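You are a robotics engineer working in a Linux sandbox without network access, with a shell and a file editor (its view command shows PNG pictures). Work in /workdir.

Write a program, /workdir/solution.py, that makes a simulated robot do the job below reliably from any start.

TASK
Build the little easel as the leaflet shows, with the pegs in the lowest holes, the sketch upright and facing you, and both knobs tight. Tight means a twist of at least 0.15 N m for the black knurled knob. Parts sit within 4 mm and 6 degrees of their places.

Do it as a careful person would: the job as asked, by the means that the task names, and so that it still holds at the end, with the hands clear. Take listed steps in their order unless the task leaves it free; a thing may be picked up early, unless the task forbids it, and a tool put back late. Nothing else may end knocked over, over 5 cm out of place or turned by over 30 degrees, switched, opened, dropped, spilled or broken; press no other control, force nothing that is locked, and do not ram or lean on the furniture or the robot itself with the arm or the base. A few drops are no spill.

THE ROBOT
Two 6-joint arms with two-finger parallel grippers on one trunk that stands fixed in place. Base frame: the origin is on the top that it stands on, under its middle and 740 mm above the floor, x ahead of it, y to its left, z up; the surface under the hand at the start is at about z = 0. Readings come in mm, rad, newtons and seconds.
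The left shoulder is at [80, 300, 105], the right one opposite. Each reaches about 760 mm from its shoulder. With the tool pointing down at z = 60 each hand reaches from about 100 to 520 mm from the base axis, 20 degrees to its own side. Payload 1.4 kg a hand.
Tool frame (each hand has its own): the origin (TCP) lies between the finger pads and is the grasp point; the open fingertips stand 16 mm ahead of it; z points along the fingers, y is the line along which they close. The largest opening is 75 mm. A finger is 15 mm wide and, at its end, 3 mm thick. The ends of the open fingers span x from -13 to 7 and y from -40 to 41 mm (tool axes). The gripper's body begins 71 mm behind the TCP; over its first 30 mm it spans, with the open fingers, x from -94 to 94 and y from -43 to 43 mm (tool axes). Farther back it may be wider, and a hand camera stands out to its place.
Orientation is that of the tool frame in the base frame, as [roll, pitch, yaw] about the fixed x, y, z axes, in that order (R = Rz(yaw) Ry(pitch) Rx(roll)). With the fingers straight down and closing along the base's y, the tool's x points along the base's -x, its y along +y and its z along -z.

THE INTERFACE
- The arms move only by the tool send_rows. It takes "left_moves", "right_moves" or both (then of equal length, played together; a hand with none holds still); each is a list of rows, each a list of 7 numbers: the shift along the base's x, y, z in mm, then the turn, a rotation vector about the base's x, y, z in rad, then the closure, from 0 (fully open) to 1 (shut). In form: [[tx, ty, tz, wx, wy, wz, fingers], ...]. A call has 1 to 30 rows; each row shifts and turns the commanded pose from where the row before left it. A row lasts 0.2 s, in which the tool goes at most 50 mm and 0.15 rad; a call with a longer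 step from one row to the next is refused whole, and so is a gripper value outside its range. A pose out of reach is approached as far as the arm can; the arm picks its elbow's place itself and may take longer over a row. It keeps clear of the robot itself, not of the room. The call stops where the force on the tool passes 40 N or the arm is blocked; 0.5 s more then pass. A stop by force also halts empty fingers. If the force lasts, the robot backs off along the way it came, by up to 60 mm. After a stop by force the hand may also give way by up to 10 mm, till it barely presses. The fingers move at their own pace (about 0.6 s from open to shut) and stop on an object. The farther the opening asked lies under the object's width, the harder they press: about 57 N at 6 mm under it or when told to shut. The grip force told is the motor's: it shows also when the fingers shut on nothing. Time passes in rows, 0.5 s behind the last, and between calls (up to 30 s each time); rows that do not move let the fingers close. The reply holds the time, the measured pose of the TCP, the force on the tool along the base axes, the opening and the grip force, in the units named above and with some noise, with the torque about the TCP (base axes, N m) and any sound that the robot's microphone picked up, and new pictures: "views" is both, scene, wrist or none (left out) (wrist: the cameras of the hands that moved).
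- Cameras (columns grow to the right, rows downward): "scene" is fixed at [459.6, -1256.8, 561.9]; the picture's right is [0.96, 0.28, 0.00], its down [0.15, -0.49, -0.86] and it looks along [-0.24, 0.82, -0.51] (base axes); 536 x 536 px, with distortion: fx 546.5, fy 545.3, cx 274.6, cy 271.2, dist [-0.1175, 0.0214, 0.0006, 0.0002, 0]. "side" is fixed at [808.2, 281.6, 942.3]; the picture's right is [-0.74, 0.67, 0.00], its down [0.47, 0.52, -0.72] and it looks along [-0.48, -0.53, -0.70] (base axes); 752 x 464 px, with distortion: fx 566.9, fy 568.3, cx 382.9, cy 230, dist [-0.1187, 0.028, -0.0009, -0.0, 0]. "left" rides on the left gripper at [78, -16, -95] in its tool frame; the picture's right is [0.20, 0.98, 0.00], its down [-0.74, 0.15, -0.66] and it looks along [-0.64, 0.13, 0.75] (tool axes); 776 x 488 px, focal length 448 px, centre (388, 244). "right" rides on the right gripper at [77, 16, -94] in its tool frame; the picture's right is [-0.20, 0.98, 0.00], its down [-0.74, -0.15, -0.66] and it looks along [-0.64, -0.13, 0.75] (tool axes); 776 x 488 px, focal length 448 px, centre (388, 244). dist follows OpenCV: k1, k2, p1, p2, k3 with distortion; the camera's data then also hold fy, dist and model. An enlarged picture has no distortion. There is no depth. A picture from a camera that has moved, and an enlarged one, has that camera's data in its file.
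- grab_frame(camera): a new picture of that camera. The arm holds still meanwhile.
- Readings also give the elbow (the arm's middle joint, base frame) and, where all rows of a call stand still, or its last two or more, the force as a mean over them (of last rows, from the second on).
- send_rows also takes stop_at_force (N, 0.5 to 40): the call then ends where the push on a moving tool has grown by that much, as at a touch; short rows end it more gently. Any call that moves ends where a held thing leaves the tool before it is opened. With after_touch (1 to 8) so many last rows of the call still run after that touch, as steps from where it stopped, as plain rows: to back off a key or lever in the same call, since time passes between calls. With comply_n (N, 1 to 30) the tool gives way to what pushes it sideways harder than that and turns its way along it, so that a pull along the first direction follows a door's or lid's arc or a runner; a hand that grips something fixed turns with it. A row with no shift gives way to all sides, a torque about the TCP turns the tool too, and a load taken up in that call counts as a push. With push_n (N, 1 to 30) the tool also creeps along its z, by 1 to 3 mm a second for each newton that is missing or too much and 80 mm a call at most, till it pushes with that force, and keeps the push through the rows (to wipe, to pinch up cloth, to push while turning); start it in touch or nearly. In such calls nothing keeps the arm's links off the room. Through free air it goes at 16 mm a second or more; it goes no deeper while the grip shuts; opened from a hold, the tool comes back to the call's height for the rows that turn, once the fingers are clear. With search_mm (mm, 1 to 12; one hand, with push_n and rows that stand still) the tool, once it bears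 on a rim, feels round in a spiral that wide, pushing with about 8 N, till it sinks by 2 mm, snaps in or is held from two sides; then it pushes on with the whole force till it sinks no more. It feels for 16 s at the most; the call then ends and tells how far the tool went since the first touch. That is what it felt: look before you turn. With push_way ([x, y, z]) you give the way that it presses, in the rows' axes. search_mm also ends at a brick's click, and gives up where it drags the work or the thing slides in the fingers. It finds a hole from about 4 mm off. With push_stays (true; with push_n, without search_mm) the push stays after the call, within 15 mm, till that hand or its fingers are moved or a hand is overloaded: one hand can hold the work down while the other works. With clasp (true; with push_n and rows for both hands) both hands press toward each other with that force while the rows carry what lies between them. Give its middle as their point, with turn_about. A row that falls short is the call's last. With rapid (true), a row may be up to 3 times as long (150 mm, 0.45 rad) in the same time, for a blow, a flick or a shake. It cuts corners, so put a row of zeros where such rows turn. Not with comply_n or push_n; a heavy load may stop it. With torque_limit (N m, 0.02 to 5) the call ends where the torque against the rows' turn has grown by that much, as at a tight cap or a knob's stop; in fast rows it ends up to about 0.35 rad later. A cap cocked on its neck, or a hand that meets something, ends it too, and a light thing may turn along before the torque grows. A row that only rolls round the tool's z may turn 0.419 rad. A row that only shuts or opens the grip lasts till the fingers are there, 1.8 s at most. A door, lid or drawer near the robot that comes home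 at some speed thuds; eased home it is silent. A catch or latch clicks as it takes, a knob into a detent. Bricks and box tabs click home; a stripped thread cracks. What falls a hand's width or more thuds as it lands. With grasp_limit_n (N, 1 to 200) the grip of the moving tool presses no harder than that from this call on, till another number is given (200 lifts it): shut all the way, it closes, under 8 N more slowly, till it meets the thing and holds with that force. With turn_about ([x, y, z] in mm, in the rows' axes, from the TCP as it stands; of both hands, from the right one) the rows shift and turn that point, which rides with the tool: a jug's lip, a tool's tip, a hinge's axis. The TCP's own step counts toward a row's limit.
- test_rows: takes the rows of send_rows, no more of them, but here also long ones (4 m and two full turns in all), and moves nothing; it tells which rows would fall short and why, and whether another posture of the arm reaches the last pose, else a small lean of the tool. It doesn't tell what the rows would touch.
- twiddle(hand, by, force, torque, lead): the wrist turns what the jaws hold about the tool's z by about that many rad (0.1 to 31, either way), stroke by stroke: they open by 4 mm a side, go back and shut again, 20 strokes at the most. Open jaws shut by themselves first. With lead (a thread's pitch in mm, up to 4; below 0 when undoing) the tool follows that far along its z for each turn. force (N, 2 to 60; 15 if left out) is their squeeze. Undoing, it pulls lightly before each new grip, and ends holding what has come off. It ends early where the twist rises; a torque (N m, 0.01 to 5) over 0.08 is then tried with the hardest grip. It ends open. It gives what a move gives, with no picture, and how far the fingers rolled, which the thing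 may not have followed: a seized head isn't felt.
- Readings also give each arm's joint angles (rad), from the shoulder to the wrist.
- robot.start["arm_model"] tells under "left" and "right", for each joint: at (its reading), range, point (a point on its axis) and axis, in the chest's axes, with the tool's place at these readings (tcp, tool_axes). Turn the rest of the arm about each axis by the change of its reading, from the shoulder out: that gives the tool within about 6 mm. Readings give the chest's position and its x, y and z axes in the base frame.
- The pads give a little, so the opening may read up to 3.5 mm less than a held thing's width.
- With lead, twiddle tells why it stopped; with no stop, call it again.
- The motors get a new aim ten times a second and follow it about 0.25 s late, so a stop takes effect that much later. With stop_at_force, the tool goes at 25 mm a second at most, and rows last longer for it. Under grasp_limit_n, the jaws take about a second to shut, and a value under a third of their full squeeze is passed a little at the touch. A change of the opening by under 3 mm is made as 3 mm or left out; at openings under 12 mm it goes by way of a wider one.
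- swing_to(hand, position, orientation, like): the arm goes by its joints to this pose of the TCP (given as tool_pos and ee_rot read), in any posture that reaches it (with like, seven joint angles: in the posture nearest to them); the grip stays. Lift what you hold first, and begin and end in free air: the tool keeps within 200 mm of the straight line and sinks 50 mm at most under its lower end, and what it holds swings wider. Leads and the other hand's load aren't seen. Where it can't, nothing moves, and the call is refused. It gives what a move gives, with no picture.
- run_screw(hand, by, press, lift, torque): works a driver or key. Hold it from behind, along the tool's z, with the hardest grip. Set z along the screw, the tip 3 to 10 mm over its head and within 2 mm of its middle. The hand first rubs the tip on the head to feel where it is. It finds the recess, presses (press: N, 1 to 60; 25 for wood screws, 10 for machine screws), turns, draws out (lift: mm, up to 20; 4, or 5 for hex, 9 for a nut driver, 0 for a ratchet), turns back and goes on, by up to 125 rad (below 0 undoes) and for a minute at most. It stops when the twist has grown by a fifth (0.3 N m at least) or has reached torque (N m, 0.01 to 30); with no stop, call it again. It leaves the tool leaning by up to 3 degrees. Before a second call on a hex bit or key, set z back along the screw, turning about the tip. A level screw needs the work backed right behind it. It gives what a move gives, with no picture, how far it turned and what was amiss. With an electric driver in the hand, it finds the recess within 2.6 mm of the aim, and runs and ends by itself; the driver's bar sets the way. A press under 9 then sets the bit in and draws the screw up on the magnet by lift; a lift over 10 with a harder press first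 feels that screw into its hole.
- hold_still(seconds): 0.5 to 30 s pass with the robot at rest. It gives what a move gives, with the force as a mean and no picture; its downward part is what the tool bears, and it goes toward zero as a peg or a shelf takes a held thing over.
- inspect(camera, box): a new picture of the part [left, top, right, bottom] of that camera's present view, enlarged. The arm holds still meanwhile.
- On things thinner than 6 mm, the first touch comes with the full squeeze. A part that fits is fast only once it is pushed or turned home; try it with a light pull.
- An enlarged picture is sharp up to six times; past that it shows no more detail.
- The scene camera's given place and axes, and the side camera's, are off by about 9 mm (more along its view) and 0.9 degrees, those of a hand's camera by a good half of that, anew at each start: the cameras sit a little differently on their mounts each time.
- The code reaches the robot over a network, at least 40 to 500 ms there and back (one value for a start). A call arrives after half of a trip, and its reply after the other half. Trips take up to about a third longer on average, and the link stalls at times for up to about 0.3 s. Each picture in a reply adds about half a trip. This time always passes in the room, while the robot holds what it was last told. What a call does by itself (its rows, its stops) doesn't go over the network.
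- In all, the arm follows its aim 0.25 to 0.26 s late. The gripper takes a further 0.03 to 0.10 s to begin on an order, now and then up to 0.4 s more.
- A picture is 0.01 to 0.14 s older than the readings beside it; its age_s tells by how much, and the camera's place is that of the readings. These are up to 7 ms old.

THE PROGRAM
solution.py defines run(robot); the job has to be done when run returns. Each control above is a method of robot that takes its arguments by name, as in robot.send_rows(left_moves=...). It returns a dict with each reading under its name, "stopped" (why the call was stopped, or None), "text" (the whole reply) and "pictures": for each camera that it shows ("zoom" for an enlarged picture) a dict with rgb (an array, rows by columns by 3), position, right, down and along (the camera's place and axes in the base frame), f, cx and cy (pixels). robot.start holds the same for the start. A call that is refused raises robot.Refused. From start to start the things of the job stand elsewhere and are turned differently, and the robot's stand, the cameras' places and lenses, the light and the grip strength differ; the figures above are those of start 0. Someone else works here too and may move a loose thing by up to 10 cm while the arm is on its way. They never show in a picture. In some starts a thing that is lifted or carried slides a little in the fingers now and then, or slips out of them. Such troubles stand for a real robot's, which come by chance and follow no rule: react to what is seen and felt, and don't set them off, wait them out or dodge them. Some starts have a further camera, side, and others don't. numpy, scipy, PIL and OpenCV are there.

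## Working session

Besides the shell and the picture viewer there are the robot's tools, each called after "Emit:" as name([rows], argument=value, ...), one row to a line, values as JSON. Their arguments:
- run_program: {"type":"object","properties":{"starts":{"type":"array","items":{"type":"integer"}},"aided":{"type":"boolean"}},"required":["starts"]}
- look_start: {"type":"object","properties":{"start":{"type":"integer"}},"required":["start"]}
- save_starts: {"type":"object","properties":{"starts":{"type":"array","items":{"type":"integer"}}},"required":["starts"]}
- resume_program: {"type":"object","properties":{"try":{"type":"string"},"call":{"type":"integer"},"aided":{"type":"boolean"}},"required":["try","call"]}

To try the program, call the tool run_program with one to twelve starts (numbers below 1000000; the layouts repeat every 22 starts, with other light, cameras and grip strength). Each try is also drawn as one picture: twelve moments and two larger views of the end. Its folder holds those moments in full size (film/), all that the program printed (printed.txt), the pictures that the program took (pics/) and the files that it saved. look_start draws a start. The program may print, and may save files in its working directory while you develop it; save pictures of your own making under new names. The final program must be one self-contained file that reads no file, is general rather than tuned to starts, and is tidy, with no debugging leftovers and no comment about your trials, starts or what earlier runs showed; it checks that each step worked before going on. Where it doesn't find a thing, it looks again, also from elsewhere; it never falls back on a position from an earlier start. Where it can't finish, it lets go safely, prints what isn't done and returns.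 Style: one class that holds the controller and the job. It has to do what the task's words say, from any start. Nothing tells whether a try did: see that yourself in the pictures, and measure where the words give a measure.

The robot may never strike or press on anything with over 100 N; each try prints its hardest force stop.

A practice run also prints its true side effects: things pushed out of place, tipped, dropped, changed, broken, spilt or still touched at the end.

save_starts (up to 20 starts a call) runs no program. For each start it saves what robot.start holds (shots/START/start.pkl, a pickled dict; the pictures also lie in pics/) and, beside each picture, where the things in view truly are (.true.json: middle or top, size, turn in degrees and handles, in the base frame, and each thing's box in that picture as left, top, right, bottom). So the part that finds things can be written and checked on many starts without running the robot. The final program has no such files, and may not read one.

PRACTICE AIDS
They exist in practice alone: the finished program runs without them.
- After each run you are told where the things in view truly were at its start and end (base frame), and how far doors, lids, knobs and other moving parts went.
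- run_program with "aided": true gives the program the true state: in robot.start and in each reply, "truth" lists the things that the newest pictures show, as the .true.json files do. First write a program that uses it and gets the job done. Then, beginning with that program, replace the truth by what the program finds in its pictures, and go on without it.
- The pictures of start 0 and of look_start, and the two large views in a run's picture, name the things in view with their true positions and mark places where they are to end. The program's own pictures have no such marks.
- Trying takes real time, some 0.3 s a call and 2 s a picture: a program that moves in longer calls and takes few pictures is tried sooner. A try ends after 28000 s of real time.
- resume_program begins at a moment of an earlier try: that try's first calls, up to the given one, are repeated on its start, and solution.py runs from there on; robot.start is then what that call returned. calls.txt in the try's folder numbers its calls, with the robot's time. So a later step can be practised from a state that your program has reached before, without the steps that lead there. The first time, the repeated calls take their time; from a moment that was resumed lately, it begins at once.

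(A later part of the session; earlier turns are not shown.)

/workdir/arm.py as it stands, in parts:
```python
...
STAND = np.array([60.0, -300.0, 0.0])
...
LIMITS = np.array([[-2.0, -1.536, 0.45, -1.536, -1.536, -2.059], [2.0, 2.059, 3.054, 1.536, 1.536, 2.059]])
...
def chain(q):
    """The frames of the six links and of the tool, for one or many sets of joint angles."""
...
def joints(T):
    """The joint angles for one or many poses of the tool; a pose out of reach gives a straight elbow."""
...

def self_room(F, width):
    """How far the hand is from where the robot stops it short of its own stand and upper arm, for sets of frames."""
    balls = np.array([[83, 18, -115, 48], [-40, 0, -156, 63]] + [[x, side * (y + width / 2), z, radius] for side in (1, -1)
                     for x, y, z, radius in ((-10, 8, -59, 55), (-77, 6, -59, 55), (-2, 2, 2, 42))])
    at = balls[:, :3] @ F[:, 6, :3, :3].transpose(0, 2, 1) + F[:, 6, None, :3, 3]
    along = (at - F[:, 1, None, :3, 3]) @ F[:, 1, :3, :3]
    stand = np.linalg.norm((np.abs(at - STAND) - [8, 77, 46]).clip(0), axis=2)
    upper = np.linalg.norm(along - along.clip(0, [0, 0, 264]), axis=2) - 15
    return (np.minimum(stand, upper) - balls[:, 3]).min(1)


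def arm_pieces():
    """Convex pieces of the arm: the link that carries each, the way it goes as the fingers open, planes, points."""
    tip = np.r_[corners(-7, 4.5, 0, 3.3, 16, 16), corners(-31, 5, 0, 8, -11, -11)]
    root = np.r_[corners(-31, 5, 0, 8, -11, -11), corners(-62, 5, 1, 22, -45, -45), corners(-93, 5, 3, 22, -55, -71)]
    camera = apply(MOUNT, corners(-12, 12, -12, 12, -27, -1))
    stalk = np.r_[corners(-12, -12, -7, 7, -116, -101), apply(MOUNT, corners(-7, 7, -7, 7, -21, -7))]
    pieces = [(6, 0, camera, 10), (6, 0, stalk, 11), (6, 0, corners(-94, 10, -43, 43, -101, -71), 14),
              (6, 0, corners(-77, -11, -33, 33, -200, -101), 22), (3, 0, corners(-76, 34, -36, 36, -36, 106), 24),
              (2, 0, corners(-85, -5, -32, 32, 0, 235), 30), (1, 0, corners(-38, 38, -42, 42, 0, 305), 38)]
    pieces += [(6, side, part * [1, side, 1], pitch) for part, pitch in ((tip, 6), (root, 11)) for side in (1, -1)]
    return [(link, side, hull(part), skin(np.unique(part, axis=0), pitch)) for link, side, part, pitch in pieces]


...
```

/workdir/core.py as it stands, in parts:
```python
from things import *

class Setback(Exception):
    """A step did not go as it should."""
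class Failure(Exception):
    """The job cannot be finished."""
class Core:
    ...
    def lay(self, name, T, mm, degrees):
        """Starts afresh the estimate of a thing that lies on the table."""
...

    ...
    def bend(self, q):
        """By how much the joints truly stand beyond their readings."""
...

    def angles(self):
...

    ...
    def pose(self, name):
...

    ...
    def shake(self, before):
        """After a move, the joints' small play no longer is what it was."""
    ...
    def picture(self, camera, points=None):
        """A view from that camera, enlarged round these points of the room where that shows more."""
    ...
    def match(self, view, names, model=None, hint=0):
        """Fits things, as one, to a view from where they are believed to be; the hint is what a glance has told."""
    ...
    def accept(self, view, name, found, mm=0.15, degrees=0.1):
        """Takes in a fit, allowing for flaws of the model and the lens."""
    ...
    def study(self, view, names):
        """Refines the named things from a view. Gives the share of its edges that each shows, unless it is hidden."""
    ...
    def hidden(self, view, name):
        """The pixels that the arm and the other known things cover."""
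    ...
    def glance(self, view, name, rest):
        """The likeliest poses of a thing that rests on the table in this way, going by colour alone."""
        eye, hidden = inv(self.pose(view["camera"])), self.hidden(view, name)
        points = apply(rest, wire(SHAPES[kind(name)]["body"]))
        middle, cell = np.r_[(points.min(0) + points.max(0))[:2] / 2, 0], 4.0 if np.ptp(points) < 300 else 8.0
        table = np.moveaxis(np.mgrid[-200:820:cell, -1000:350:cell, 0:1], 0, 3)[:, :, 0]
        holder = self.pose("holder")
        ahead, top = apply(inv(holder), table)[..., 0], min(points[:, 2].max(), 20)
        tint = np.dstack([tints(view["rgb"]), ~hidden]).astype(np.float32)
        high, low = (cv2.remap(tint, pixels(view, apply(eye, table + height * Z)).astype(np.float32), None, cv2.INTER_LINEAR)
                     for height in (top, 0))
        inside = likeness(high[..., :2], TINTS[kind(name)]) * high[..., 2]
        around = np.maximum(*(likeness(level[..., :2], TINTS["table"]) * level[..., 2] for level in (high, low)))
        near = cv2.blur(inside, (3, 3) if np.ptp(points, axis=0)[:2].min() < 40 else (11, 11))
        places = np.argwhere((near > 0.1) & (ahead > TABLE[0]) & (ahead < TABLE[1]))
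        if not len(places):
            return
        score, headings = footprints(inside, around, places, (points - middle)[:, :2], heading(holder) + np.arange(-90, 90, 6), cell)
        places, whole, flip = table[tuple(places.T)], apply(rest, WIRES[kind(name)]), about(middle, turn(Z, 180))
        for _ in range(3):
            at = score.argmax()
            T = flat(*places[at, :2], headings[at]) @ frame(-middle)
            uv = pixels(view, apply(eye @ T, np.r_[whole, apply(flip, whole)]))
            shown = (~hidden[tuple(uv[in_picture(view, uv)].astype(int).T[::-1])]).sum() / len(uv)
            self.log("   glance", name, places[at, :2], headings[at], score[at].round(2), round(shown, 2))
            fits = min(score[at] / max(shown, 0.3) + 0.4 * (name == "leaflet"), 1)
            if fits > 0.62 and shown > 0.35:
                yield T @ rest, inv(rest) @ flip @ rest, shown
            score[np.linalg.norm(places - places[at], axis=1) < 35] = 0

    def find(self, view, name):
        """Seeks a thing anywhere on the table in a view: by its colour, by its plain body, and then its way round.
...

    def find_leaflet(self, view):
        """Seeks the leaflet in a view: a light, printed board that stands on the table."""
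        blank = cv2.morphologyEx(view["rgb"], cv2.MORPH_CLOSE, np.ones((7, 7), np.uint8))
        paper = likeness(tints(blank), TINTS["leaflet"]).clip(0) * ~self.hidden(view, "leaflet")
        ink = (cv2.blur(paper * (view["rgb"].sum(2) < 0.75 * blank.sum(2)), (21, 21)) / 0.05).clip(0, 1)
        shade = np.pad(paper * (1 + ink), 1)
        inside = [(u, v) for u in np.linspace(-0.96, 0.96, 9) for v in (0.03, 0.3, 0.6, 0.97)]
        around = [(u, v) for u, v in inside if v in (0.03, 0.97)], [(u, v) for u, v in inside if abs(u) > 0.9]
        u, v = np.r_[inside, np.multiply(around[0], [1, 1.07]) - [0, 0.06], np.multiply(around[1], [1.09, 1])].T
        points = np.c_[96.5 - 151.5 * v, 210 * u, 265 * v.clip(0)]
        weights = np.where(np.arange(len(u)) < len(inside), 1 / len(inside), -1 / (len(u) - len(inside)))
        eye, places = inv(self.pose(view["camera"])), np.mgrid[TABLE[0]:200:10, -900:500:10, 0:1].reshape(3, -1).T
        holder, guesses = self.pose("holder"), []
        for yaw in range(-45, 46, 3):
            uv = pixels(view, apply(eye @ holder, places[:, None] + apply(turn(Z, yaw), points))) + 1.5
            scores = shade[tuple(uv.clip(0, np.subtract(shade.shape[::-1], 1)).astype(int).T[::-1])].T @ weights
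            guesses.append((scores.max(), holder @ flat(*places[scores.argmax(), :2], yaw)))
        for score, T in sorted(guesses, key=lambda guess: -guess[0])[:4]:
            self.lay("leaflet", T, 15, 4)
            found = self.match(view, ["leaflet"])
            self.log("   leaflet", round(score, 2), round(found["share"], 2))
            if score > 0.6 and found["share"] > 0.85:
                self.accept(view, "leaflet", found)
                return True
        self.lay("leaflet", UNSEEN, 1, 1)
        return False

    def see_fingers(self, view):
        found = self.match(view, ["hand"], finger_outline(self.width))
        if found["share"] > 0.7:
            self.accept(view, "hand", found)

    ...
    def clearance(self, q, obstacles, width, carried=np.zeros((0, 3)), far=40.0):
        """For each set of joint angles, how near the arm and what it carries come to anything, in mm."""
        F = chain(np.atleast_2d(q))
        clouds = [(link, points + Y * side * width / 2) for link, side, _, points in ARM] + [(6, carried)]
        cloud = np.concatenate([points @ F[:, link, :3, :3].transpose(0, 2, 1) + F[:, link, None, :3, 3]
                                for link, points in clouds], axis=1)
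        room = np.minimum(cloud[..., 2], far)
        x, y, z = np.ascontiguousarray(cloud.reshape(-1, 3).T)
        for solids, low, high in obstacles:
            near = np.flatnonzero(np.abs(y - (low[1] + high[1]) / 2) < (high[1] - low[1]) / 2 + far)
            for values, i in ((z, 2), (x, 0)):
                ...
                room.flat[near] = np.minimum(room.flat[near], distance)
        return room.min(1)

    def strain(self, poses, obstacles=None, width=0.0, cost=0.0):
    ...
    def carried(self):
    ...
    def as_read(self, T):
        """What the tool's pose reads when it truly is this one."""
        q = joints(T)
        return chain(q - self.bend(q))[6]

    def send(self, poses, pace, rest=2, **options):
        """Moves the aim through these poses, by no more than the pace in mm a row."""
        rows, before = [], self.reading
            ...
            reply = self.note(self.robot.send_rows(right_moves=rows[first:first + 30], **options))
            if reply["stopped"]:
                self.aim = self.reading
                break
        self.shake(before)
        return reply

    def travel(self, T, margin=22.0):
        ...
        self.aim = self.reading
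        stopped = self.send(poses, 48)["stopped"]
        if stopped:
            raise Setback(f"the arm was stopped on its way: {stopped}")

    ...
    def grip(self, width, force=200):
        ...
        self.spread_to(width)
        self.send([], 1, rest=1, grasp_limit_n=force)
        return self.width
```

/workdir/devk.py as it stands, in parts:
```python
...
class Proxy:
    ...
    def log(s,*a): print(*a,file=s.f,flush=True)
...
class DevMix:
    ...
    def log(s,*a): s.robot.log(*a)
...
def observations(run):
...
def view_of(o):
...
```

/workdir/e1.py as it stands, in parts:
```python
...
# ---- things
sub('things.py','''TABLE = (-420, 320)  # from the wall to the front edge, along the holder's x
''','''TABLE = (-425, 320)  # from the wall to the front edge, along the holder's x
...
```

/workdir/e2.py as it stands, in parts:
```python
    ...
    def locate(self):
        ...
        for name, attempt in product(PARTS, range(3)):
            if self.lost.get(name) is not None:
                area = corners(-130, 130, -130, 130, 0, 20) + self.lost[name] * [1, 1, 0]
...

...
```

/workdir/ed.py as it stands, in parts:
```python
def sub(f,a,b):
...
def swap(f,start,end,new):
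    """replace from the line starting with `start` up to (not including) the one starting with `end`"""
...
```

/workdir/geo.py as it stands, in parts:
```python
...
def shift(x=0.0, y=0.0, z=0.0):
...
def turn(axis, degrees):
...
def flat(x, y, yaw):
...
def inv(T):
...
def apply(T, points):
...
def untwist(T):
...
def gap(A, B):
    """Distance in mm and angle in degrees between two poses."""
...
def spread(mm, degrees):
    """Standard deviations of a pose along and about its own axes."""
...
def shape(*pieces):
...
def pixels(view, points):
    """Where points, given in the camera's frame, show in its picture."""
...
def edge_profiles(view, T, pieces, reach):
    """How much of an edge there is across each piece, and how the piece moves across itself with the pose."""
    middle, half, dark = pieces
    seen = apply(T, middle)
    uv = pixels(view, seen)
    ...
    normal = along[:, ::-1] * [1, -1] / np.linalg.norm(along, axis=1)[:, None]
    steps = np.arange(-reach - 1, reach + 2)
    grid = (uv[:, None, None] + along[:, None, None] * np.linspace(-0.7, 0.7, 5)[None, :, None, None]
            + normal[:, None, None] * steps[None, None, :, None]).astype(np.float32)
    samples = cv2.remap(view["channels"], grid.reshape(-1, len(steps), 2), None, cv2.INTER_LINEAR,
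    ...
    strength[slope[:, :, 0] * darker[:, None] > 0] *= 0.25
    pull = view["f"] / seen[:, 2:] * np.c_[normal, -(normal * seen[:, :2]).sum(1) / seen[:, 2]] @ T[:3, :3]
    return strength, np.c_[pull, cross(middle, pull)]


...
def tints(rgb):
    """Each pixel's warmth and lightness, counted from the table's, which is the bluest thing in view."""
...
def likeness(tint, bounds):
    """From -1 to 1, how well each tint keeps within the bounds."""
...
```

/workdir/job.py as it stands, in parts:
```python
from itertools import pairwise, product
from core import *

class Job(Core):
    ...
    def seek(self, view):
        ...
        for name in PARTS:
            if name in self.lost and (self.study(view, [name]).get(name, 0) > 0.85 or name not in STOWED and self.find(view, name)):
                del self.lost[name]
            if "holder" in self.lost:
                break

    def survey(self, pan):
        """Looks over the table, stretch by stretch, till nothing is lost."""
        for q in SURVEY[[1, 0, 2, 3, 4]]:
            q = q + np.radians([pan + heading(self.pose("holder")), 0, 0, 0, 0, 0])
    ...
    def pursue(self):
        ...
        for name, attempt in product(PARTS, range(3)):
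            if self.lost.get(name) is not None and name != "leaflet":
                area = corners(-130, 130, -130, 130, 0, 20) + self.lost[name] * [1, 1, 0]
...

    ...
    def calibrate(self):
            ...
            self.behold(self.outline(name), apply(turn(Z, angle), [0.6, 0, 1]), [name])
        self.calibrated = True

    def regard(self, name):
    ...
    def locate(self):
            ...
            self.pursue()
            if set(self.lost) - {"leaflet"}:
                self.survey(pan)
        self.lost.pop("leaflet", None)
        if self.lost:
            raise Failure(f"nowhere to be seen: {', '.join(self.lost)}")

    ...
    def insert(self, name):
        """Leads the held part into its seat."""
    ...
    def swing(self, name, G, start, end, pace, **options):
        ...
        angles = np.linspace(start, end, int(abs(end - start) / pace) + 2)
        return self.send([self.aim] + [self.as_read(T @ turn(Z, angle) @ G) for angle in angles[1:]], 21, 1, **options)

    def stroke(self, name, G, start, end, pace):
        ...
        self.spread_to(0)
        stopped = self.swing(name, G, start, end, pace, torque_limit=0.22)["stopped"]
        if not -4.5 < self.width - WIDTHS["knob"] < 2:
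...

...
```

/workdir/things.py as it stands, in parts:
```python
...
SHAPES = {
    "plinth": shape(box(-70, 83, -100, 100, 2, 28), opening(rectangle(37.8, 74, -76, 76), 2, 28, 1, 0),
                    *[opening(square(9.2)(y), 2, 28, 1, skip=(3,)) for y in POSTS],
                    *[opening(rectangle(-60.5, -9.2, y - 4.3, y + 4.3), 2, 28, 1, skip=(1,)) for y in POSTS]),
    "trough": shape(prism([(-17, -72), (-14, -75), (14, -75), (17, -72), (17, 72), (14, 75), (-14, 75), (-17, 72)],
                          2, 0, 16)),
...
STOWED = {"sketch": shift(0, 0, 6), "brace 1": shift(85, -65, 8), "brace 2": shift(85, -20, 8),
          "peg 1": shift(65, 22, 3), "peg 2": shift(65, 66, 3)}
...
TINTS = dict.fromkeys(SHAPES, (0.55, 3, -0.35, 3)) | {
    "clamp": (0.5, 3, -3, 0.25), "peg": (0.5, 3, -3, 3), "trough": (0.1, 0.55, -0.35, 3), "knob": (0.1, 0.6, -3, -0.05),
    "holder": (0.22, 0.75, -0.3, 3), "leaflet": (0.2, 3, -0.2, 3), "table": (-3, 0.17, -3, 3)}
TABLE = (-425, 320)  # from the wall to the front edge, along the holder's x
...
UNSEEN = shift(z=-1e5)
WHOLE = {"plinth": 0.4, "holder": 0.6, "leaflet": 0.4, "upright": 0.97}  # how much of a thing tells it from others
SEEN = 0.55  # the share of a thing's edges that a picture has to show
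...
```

View /workdir/m.png

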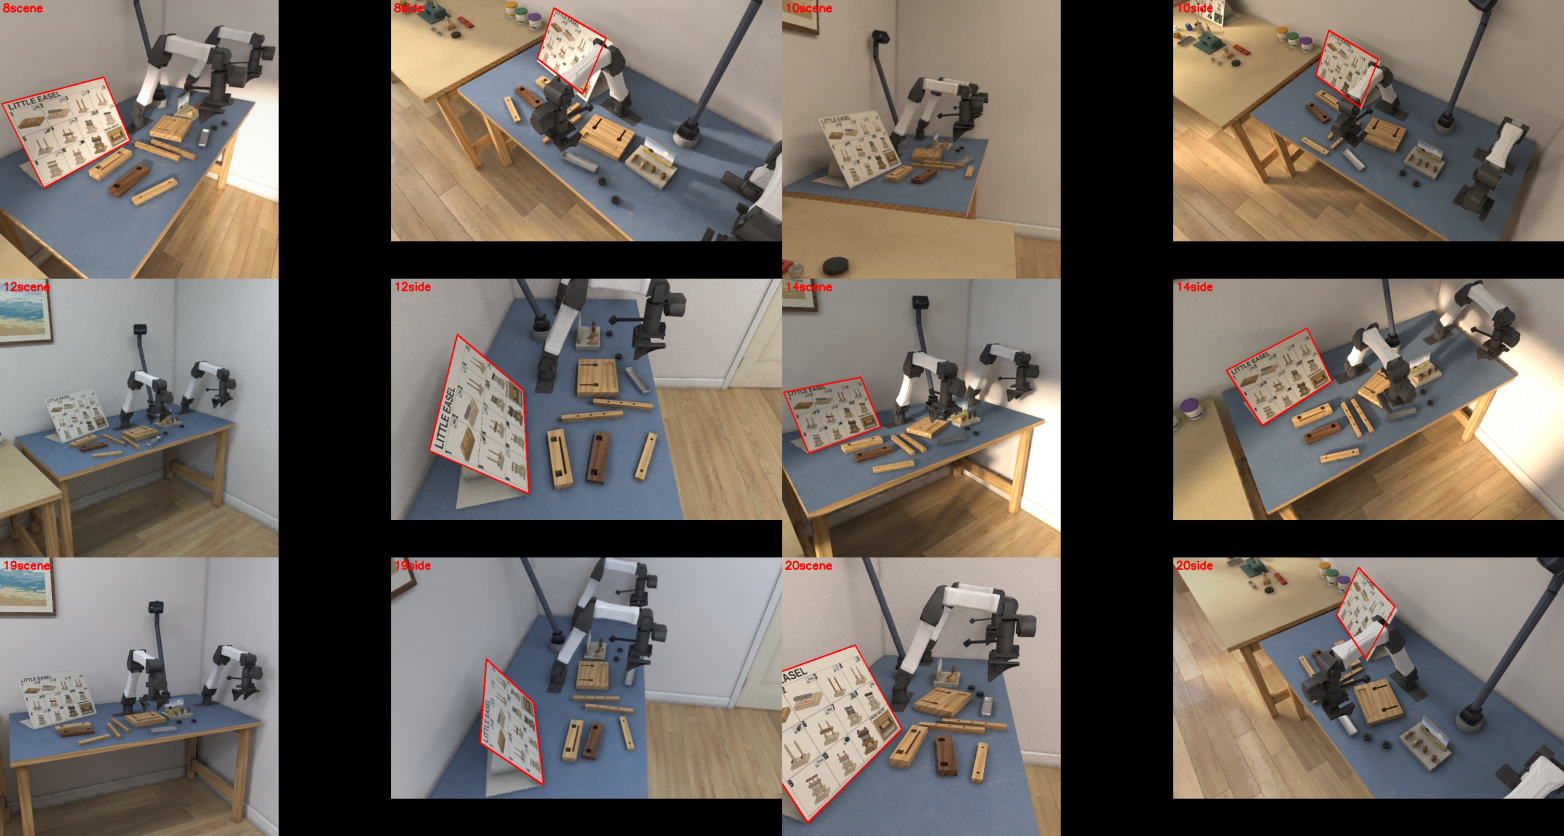

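```bash
cd /workdir; python3 - <<'EOF'
from ed import sub,swap
# ---- leaflet
swap('core.py','    def find_leaflet(self, view):','    def see_fingers','''    def boards(self, view):
        """For each heading, the likeliest pose in a view of a light, printed board of the leaflet's size, with a score."""
        blank = cv2.morphologyEx(view["rgb"], cv2.MORPH_CLOSE, np.ones((7, 7), np.uint8))
        paper = likeness(tints(blank), TINTS["leaflet"]).clip(0) * ~self.hidden(view, "leaflet")
        ink = (cv2.blur(paper * (view["rgb"].sum(2) < 0.75 * blank.sum(2)), (21, 21)) / 0.05).clip(0, 1)
        shade = np.pad(paper * (1 + ink), 1)
        across, up = np.linspace(-0.96, 0.96, 9), (0.03, 0.3, 0.6, 0.97)
        u, v = np.array([*product(across, up), *product(across, (-0.03, 1.03)), *product((-1.05, 1.05), up)]).T
        points = np.c_[96.5 - 151.5 * v, 210 * u, 265 * v.clip(0)]
        inside = (np.abs(u) < 1) & (np.abs(v - 0.5) < 0.5)
        weights = inside / inside.sum() - ~inside / (~inside).sum()
        holder, places = self.pose("holder"), np.mgrid[TABLE[0]:0:10, -900:0:10, 0:1].reshape(3, -1).T
        for yaw in range(-45, 46, 3):
            seen = apply(inv(self.pose(view["camera"])) @ holder, places[:, None] + apply(turn(Z, yaw), points))
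            column, row = (pixels(view, seen) + 1.5).clip(0, np.subtract(shade.shape[::-1], 1)).astype(int).T
            scores = weights @ shade[row, column]
            yield scores.max(), holder @ flat(*places[scores.argmax(), :2], yaw), view

    def find_leaflet(self):
        """Seeks the leaflet, which the arm has to keep clear of, with every camera."""
        guesses = [guess for camera in self.fixed + ["right"] for guess in self.boards(self.picture(camera))]
        before = self.cover.copy(), dict(self.local)
        for score, T, view in sorted(guesses, key=lambda guess: -guess[0])[:8]:
            self.lay("leaflet", T, 20, 4)
            found = self.match(view, ["leaflet"])
            self.log("   leaflet", view["camera"], T[:2, 3], round(score, 2), round(found["share"], 2))
            if score > 0.6 and found["share"] > 0.85:
                self.lost.pop("leaflet", None)
                return self.accept(view, "leaflet", found)
        self.cover, self.local = before

''')
sub('core.py','from things import *','from itertools import pairwise, product\nfrom things import *')
sub('job.py','from itertools import pairwise, product\n','')
sub('core.py',''', 0], 4.0 if np.ptp(points) < 300 else 8.0''',''', 0], 4.0''')
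sub('core.py','''            fits = min(score[at] / max(shown, 0.3) + 0.4 * (name == "leaflet"), 1)
            if fits > 0.62 and shown > 0.35:''','''            if shown > 0.35 and score[at] > 0.62 * shown:''')
sub('things.py','''"holder": 0.6, "leaflet": 0.4, ''','''"holder": 0.6, ''')
sub('job.py','''            if name in self.lost and (self.study(view, [name]).get(name, 0) > 0.85 or name not in STOWED and self.find(view, name)):
                del self.lost[name]
''','''            if name in self.lost and name != "leaflet":
                if self.study(view, [name]).get(name, 0) > 0.85 or name not in STOWED and self.find(view, name):
                    del self.lost[name]
''')
sub('job.py','''            if "holder" in self.lost:
                break

    def pursue''','''            if "holder" in self.lost:
                break
            if "leaflet" in self.lost:
                self.find_leaflet()

    def pursue''')
sub('job.py','''            if self.lost.get(name) is not None and name != "leaflet":''','''            if self.lost.get(name) is not None:''')
sub('job.py','''        self.calibrated = True
''','''        self.find_leaflet()
        self.calibrated = True
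''')
sub('job.py','''        self.lost.pop("leaflet", None)
        if self.lost:
            raise Failure(f"nowhere to be seen: {', '.join(self.lost)}")''','''        if set(self.lost) - {"leaflet"}:
            raise Failure(f"nowhere to be seen: {', '.join(self.lost)}")''')
# ---- self collision, limits
swap('arm.py','def self_room(F, width):','def arm_pieces','''def self_room(F, width, carried):
    """For sets of frames, how far the hand and its load are from too near the arm's own stand and upper link."""
    fingers = [[x, side * (y + width / 2), z, radius] for side in (1, -1)
               for x, y, z, radius in ((-10, 8, -59, 62), (-77, 6, -59, 62), (-2, 2, 2, 49))]
    balls = np.r_[[[83, 18, -115, 55], [-40, 0, -156, 70]], fingers, np.insert(carried[::5], 3, 32, axis=1)]
    at = balls[:, :3] @ F[:, 6, :3, :3].transpose(0, 2, 1) + F[:, 6, None, :3, 3]
    along = (at - F[:, 1, None, :3, 3]) @ F[:, 1, :3, :3]
    stand = np.linalg.norm((np.abs(at - STAND) - [8, 77, 46]).clip(0), axis=2)
    upper = np.linalg.norm(along - along.clip(0, [0, 0, 264]), axis=2) - 15
    return (np.minimum(stand, upper) - balls[:, 3]).min(1)


''')
sub('core.py','''        F = chain(np.atleast_2d(q))
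''','''        F, read = chain(np.stack([np.atleast_2d(q), np.atleast_2d(q) - self.local["zero"]]))
''')
sub('core.py','''        return room.min(1)
''','''        return np.minimum(room.min(1), self_room(read, width, carried))
''')
sub('core.py','''        """What the tool's pose reads when it truly is this one."""
        q = joints(T)
        return chain(q - self.bend(q))[6]''','''        """What the tool's pose reads when it truly is this one, or as near as the joints allow."""
        q = joints(T)
        return chain(np.clip(q - self.bend(q), LIMITS[0] + 0.01, LIMITS[1] - 0.01))[6]''')
sub('core.py','''            if reply["stopped"]:
                self.aim = self.reading
                break
        self.shake(before)
        return reply
''','''            if reply["stopped"] or "out of reach" in reply["text"]:
                self.aim = self.reading
                break
        self.shake(before)
        return reply["stopped"]
''')
sub('core.py','def send(self, poses, pace, rest=2, **options):\n        """Moves the aim through these poses, by no more than the pace in mm a row."""','def send(self, poses, pace, rest=1, **options):\n        """Moves the aim through these poses, by no more than the pace in mm a row; tells why it was stopped."""')
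sub('core.py','''        stopped = self.send(poses, 48)["stopped"]
        if stopped:
            raise Setback(f"the arm was stopped on its way: {stopped}")''','''        stopped = self.send(poses, 48)
        if stopped or gap(self.reading, poses[-1])[0] > 30:
            raise Setback(f"the arm did not get there: {stopped or 'it is out of reach'}")''')
sub('core.py','self.send([], 1, rest=1, grasp_limit_n=force)','self.send([], 1, grasp_limit_n=force)')
sub('job.py','torque_limit=0.22)["stopped"]','torque_limit=0.22)')
sub('job.py','for angle in angles[1:]], 21, 1, **options)','for angle in angles[1:]], 21, **options)')
# ---- close-ups
sub('geo.py','''    """How much of an edge there is across each piece, and how the piece moves across itself with the pose."""''','''    """How much of an edge there is across each piece, and how the piece moves across itself with the pose.

    Both go by steps of a pixel, or in a close-up of a quarter of a millimetre, since the shapes are no truer."""''')
sub('geo.py','''    steps = np.arange(-reach - 1, reach + 2)
''','''    steps, stride = np.arange(-reach - 1, reach + 2), np.maximum(0.25 * view["f"] / seen[:, 2:], 1)
''')
sub('geo.py','''+ normal[:, None, None] * steps''','''+ (stride * normal)[:, None, None] * steps''')
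sub('geo.py','''pull = view["f"] / seen[:, 2:] * np.c_''','''pull = view["f"] / seen[:, 2:] / stride * np.c_''')
EOF
cat > t_x.py <<'EOF'
from devk import *
import sys,importlib.util
spec=importlib.util.spec_from_file_location('g0','/workdir/old/v3/geo.py'); g0=importlib.util.module_from_spec(spec); spec.loader.exec_module(g0)
for run,a,b in (('025_start25',190,260),('025_start25',457,494),('025_start27',456,537)):
  for o in observations('runs/'+run):
    if o['name']=='sketch' and a<=int(o['id'][:4])<=b and o['found']['pieces']>=10:
        v=view_of(o); T=o['guess']; cov=1.5*o['cover']+np.diag(spread(.2,.06)**2); s=o['id'][:7]+' '+str(o['parent'])[:4]
        for F in (g0.fit,fit):
            f=F(v,SHAPES['sketch'],T,cov,o['screens']); d=untwist(inv(T@shift(z=50))@f['pose']@shift(z=50))
            s+=f" | {f['share']:.2f} n{f['pieces']} o{f['odds']:.1f} {d[:3].round(1)} {np.degrees(d[3:]).round(1)}"
        print(s)
EOF
timeout 300 python3 t_x.py
```

```text
0194_ri hold | 1.00 n26 o1.9 [ 0.6  4.4 -0.2] [-0.9  0.4  1.1] | 0.96 n25 o1.8 [ 0.7  4.2 -0.2] [-0.8  0.4  1. ]
0208_ri hold | 0.88 n26 o0.7 [0.1 1.1 0.1] [-0.3  0.2  0.2] | 0.92 n25 o0.7 [0.1 1.1 0. ] [-0.3  0.2  0.3]
0212_ri hold | 1.00 n22 o0.8 [ 0.2  1.1 -0.1] [-0.   0.   0.4] | 1.00 n22 o0.7 [ 0.1  1.  -0.1] [-0.   0.   0.3]
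0214_ri hold | 1.00 n28 o1.8 [ 0.7 -0.4 -0. ] [-0.4  0.8  2.3] | 1.00 n28 o1.7 [ 0.7 -0.5 -0. ] [-0.4  0.7  2.2]
0244_ri hold | 0.80 n15 o2.1 [-1.  -0.7  0.2] [ 0.  -1.6 -3.3] | 0.79 n14 o1.8 [-1.3 -0.5 -0.1] [ 0.  -1.8 -2.8]
0250_ri hold | 0.97 n30 o1.5 [2.2 4.4 2.4] [-0.9  1.5  1. ] | 0.97 n30 o1.5 [2.2 4.2 2.3] [-0.8  1.5  1. ]
0458_ri hold | 1.00 n35 o2.1 [-0.1  0.2 -2.3] [ 0.8  0.1 -2.3] | 1.00 n35 o2.1 [-0.1  0.2 -2.3] [ 0.8  0.1 -2.3]
0460_ri hold | 0.96 n47 o1.5 [ 0.2  0.3 -1.8] [1.1 0.3 0. ] | 0.96 n47 o1.4 [ 0.2  0.2 -1.7] [1.2 0.3 0.1]
0468_ri hand | 0.79 n48 o1.4 [ 0.3 -0.2  3. ] [-0.2 -0.   0. ] | 0.83 n48 o1.5 [0.3 0.  3. ] [-0.1 -0.   0. ]
0469_sc hand | 1.00 n95 o1.6 [-0.4 -1.5  0.9] [-0.   0.2 -0.3] | 1.00 n95 o1.6 [-0.4 -1.5  0.9] [-0.   0.2 -0.3]
0470_si hand | 0.98 n87 o1.2 [-0.1  0.  -0. ] [0.  0.2 0. ] | 0.98 n87 o1.2 [-0.1  0.  -0. ] [0.  0.2 0. ]
0474_ri hand | 0.81 n48 o0.5 [ 0.   0.1 -0.1] [ 0.  -0.   0.1] | 0.90 n48 o0.5 [ 0.1  0.1 -0.1] [0.  0.  0.1]
0475_sc hand | 0.98 n99 o1.9 [-0.5  0.6  0.3] [ 0.1  0.1 -0.2] | 0.98 n99 o1.9 [-0.5  0.6  0.3] [ 0.1  0.1 -0.2]
0476_si hand | 0.96 n92 o1.1 [-0.1  0.2  0.1] [ 0.   0.1 -0. ] | 0.96 n92 o1.1 [-0.1  0.2  0.1] [ 0.   0.1 -0. ]
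0479_ri hand | 0.89 n28 o0.8 [ 0.1  0.2 -0.4] [-0.  -0.   0.1] | 0.96 n28 o0.6 [ 0.1  0.  -0.3] [-0.  -0.   0.1]
0482_ri hand | 0.88 n24 o0.6 [ 0.1  0.2 -0.3] [-0.1 -0.   0.1] | 1.00 n24 o0.5 [ 0.1  0.  -0.3] [-0.2 -0.   0.1]
0485_ri hand | 0.85 n26 o0.3 [ 0.1  0.1 -0.2] [-0.1 -0.   0. ] | 0.92 n26 o0.3 [ 0.   0.  -0.2] [-0.2 -0.   0.1]
0488_ri hand | 0.85 n26 o0.2 [ 0.   0.1 -0.1] [-0. -0.  0.] | 0.96 n26 o0.3 [ 0.   0.1 -0.1] [-0.1 -0.   0. ]
0492_ri ledg | 0.72 n32 o0.3 [-0.6  0.2 -1.6] [-0.2 -0.5  0.2] | 0.72 n32 o0.3 [-0.6  0.2 -1.6] [-0.2 -0.5  0.2]
0493_sc ledg | 1.00 n107 o3.2 [-0.3 -1.2 -1.9] [ 0.2  2.1 -0.3] | 1.00 n107 o3.2 [-0.3 -1.2 -1.9] [ 0.2  2.1 -0.3]
0494_si ledg | 1.00 n86 o0.8 [1.  2.  0.5] [-0.1  1.  -0. ] | 1.00 n86 o0.8 [1.  2.  0.5] [-0.1  1.  -0. ]
0457_ri hold | 1.00 n36 o2.3 [ 0.9 -0.2 -0.1] [0.2 0.3 0. ] | 1.00 n36 o2.3 [ 0.9 -0.2 -0.1] [0.2 0.3 0. ]
0459_ri hold | 0.98 n53 o1.2 [ 0.4  0.  -0.1] [ 0.1  0.1 -0.1] | 0.98 n53 o1.2 [ 0.4  0.1 -0.2] [ 0.1  0.1 -0.1]
0465_ri hand | 0.65 n34 o0.7 [0.2 0.9 0.2] [ 0.1 -0.1  0.3] | 0.82 n34 o0.8 [0.2 1.1 0.1] [ 0.2 -0.1  0.4]
0466_sc hand | 0.98 n105 o1.8 [-0.8 -1.   1.5] [0.2 0.2 0.2] | 0.98 n105 o1.8 [-0.8 -1.   1.5] [0.2 0.2 0.2]
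0467_si hand | 0.98 n58 o0.8 [ 0.2 -0.2  0.1] [ 0.  -0.  -0.1] | 0.98 n58 o0.8 [ 0.2 -0.2  0.1] [ 0.  -0.  -0.1]
0471_ri hand | 0.85 n33 o0.9 [ 0.4  3.2 -1.1] [ 1.1 -0.3  0.5] | 0.88 n33 o0.9 [ 0.3  3.  -1.1] [ 1.  -0.3  0.5]
0472_sc hand | 0.97 n116 o2.0 [-0.8 -2.4  1.3] [-0.9  0.4 -0.1] | 0.97 n116 o2.0 [-0.8 -2.4  1.3] [-0.9  0.4 -0.1]
0473_si hand | 0.96 n56 o0.7 [ 0.1 -0.1  0. ] [ 0.  -0.1 -0.1] | 0.96 n56 o0.7 [ 0.1 -0.1  0. ] [ 0.  -0.1 -0.1]
0476_ri hand | 0.89 n35 o1.1 [ 0.5  4.  -0.9] [ 1.7 -0.4  0.5] | 0.89 n35 o1.0 [ 0.4  3.6 -0.9] [ 1.5 -0.3  0.5]
0479_ri hand | 0.83 n35 o0.3 [ 0.1  0.1 -0. ] [ 0.  -0.1 -0. ] | 0.86 n35 o0.3 [ 0.1  0.1 -0. ] [ 0. -0.  0.]
0482_ri hand | 0.83 n35 o0.4 [ 0.  -0.4 -0.1] [-0.3  0.1 -0.1] | 0.86 n35 o0.3 [ 0.  -0.4 -0.2] [-0.3  0.1 -0.1]
0488_ri hand | 0.82 n34 o0.2 [ 0.  -0.1 -0.1] [-0.1  0.  -0. ] | 0.85 n34 o0.2 [ 0.  -0.1 -0.2] [-0.1  0.  -0. ]
0489_sc hand | 0.98 n113 o3.3 [-1.  -3.5  0.9] [-1.5  0.4 -0.3] | 0.98 n113 o3.3 [-1.  -3.5  0.9] [-1.5  0.4 -0.3]
0490_si hand | 0.95 n60 o1.0 [ 0.2 -0.2  0. ] [ 0.  -0.1 -0.2] | 0.95 n60 o1.0 [ 0.2 -0.2  0. ] [ 0.  -0.1 -0.2]
0493_ri hand | 0.71 n34 o0.5 [ 0.   0.2 -0.1] [ 0.1 -0.  -0.1] | 0.82 n34 o0.5 [ 0.   0.2 -0.1] [ 0.1 -0.  -0. ]
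0495_ri hand | 0.74 n34 o0.9 [ 0.1  0.9 -0.2] [ 0.5 -0.   0. ] | 0.79 n34 o0.7 [ 0.1  0.7 -0.2] [0.3 0.  0. ]
0501_ri hand | 0.82 n34 o0.5 [ 0.1  0.4 -0.2] [ 0.1 -0.   0. ] | 0.85 n34 o0.6 [ 0.1  0.3 -0.2] [-0.  0.  0.]
0502_sc hand | 0.97 n115 o2.2 [-0.7 -1.7  0.6] [-0.6  0.   0.2] | 0.97 n115 o2.2 [-0.7 -1.7  0.6] [-0.6  0.   0.2]
0503_si hand | 0.96 n57 o0.8 [ 0.2 -0.2  0.1] [ 0. -0. -0.] | 0.96 n57 o0.8 [ 0.2 -0.2  0.1] [ 0. -0. -0.]
0506_ri hand | 0.86 n35 o1.0 [ 0.4  3.6 -0.7] [ 1.5 -0.3  0.4] | 0.85 n33 o0.9 [ 0.3  3.5 -0.6] [ 1.5 -0.3  0.5]
0509_ri hand | 0.80 n35 o0.4 [ 0.2  0.5 -0.1] [ 0.2 -0.1  0. ] | 0.86 n35 o0.4 [ 0.2  0.4 -0.1] [ 0.2 -0.1  0. ]
0512_ri hand | 0.82 n34 o0.4 [-0.1 -0.5  0.1] [-0.2  0.1 -0.1] | 0.86 n35 o0.3 [ 0.  -0.2 -0.2] [-0.2  0.1 -0.1]
0518_ri hand | 0.85 n34 o0.2 [ 0.  -0.  -0.1] [-0.1  0.  -0. ] | 0.88 n34 o0.2 [ 0.   0.  -0.2] [-0.1  0.  -0. ]
0519_sc hand | 0.96 n113 o3.1 [-1.  -3.3  0.7] [-1.4  0.4 -0.3] | 0.96 n113 o3.1 [-1.  -3.3  0.7] [-1.4  0.4 -0.3]
0520_si hand | 0.91 n57 o0.9 [ 0.2 -0.3  0.2] [ 0.  -0.  -0.1] | 0.91 n57 o0.9 [ 0.2 -0.3  0.2] [ 0.  -0.  -0.1]
0523_ri hand | 0.79 n33 o0.5 [ 0.   0.2 -0.1] [ 0.1 -0.  -0. ] | 0.82 n33 o0.4 [ 0.   0.2 -0.1] [ 0.1 -0.  -0. ]
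0526_ri hand | 0.73 n33 o0.5 [ 0.   0.3 -0. ] [ 0.1  0.  -0. ] | 0.82 n34 o0.4 [ 0.   0.3 -0.1] [ 0.1  0.  -0. ]
0529_ri hand | 0.79 n33 o0.8 [ 0.1  0.7 -0.2] [ 0.3 -0.   0. ] | 0.85 n34 o0.6 [ 0.1  0.5 -0.2] [0.2 0.  0. ]
0531_ri hand | 0.80 n30 o0.7 [ 0.1  0.5 -0.3] [ 0.  -0.1  0.1] | 0.93 n30 o0.5 [ 0.1  0.4 -0.2] [ 0.1 -0.   0.1]
0535_ri ledg | 1.00 n49 o1.5 [ 3.   1.4 -2.7] [ 0.4  3.4 -0.4] | 1.00 n49 o1.5 [ 3.   1.4 -2.6] [ 0.4  3.4 -0.4]
0536_sc ledg | 1.00 n116 o1.6 [-0.6 -1.1  1.2] [-0.2 -0.6  0.3] | 1.00 n116 o1.6 [-0.6 -1.1  1.2] [-0.2 -0.6  0.3]
0537_si ledg | 1.00 n63 o0.6 [ 0.2 -0.1  0. ] [ 0.   0.  -0.1] | 1.00 n63 o0.6 [ 0.2 -0.1  0. ] [ 0.   0.  -0.1]
```

```bash
cd /workdir && ls && wc -l geo.py arm.py things.py core.py job.py drv.py devk.py fake.py fk2.py && cat fkall.sh drv.py
```

```text
__pycache__
arm.py
ba.py
ck.py
core.py
dbg.py
devk.py
drv.py
drv_chain.py
drv_survey.py
dump.py
e1.py
e2.py
e3.py
ed.py
fake.py
fk2.py
fk3.py
fkall.sh
geo.py
job.py
lay.py
lds.py
m.png
m2.png
mont.py
old
ov.py
pics
replay.py
runs
sc.pkl
shots
show.py
sm.sh
solution.py
start0
stiff.py
t14.py
t_a.py
t_b.py
t_c.py
t_det.py
t_k.py
t_k2.py
t_leaf.py
t_m.py
t_opt.py
t_opt2.py
t_peg.py
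t_rep.py
t_sc.py
t_sc2.py
t_sc3.py
t_sc4.py
t_sc5.py
t_sc6.py
t_stat.py
t_sv.py
t_sw.py
t_tr.py
t_truth.py
t_turn.py
t_x.py
things.py
truth.pkl
   393 geo.py
   110 arm.py
   173 things.py
   548 core.py
   782 job.py
    38 drv.py
    86 devk.py
    32 fake.py
    25 fk2.py
  2187 total
#!/bin/bash
cd /workdir; a=""; b=""; i=0
for k in "$@"; do if (( i++ % 2 )); then a="$a $k"; else b="$b $k"; fi; done
(python3 fk2.py $a > /tmp/a.txt 2>&1 & python3 fk2.py $b > /tmp/b.txt 2>&1; wait); cat /tmp/a.txt /tmp/b.txt | grep -v "^calls\|is built"
import sys,glob,traceback; sys.path.insert(0,'/workdir')
from devk import *
from job import *
import job
LIMIT=3600; STOP=os.environ.get("STOP"); RESUME=None
class Done(BaseException): pass
class B(DevMix,Job):
    def say(s,*a): s.robot.log('==',*a)
    def calibrate(s):
        s.log('FOUND',s.known()); s.save('survey'); Job.calibrate(s); s.log('FIXED',s.fixed); s.check(); s.save('cal')
    def secure(s,name):
        new=not s.mounted(name)
        if new: s.log('STEP',name)
        Job.secure(s,name)
        if new: s.log('OFF',name,s.off_seat(name)); s.check([name]); s.save(name.replace(' ',''))
        if name==STOP: raise Done
    def face_robot(s):
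        new=s.askew(s.pose('plinth'))>=10
        if new: s.log('STEP face')
        Job.face_robot(s)
        if new: s.check(['plinth']); s.save('face%d'%len(s.tight))
    def tighten(s,name):
        s.log('STEP tighten',name); Job.tighten(s,name); s.check([name]); s.save('tight'+name[-1])
    def recover(s):
        s.log('RECOVER'); s.fails=getattr(s,'fails',0)+1
        if s.fails>5: raise Done
        Job.recover(s)
def run(robot):
    watchdog(LIMIT)
    if RESUME and robot.start.get('time_s',0)>1: b=B.restore(robot,RESUME)
    else: b=B(Proxy(robot))
    def tell(*a):
        e=sys.exc_info()[1]; where=[x.name for x in traceback.extract_tb(e.__traceback__)][2:] if e else ''
        print(f'#{b.robot.n}',*a,*where); b.log('SAY',*a,where)
    job.print=tell
    try: b.run()
    except Done: pass
    b.check(); print('calls',b.robot.n,'t %.0f'%b.robot.time,'real %.0f'%(time.time()-b.robot.t0))
```

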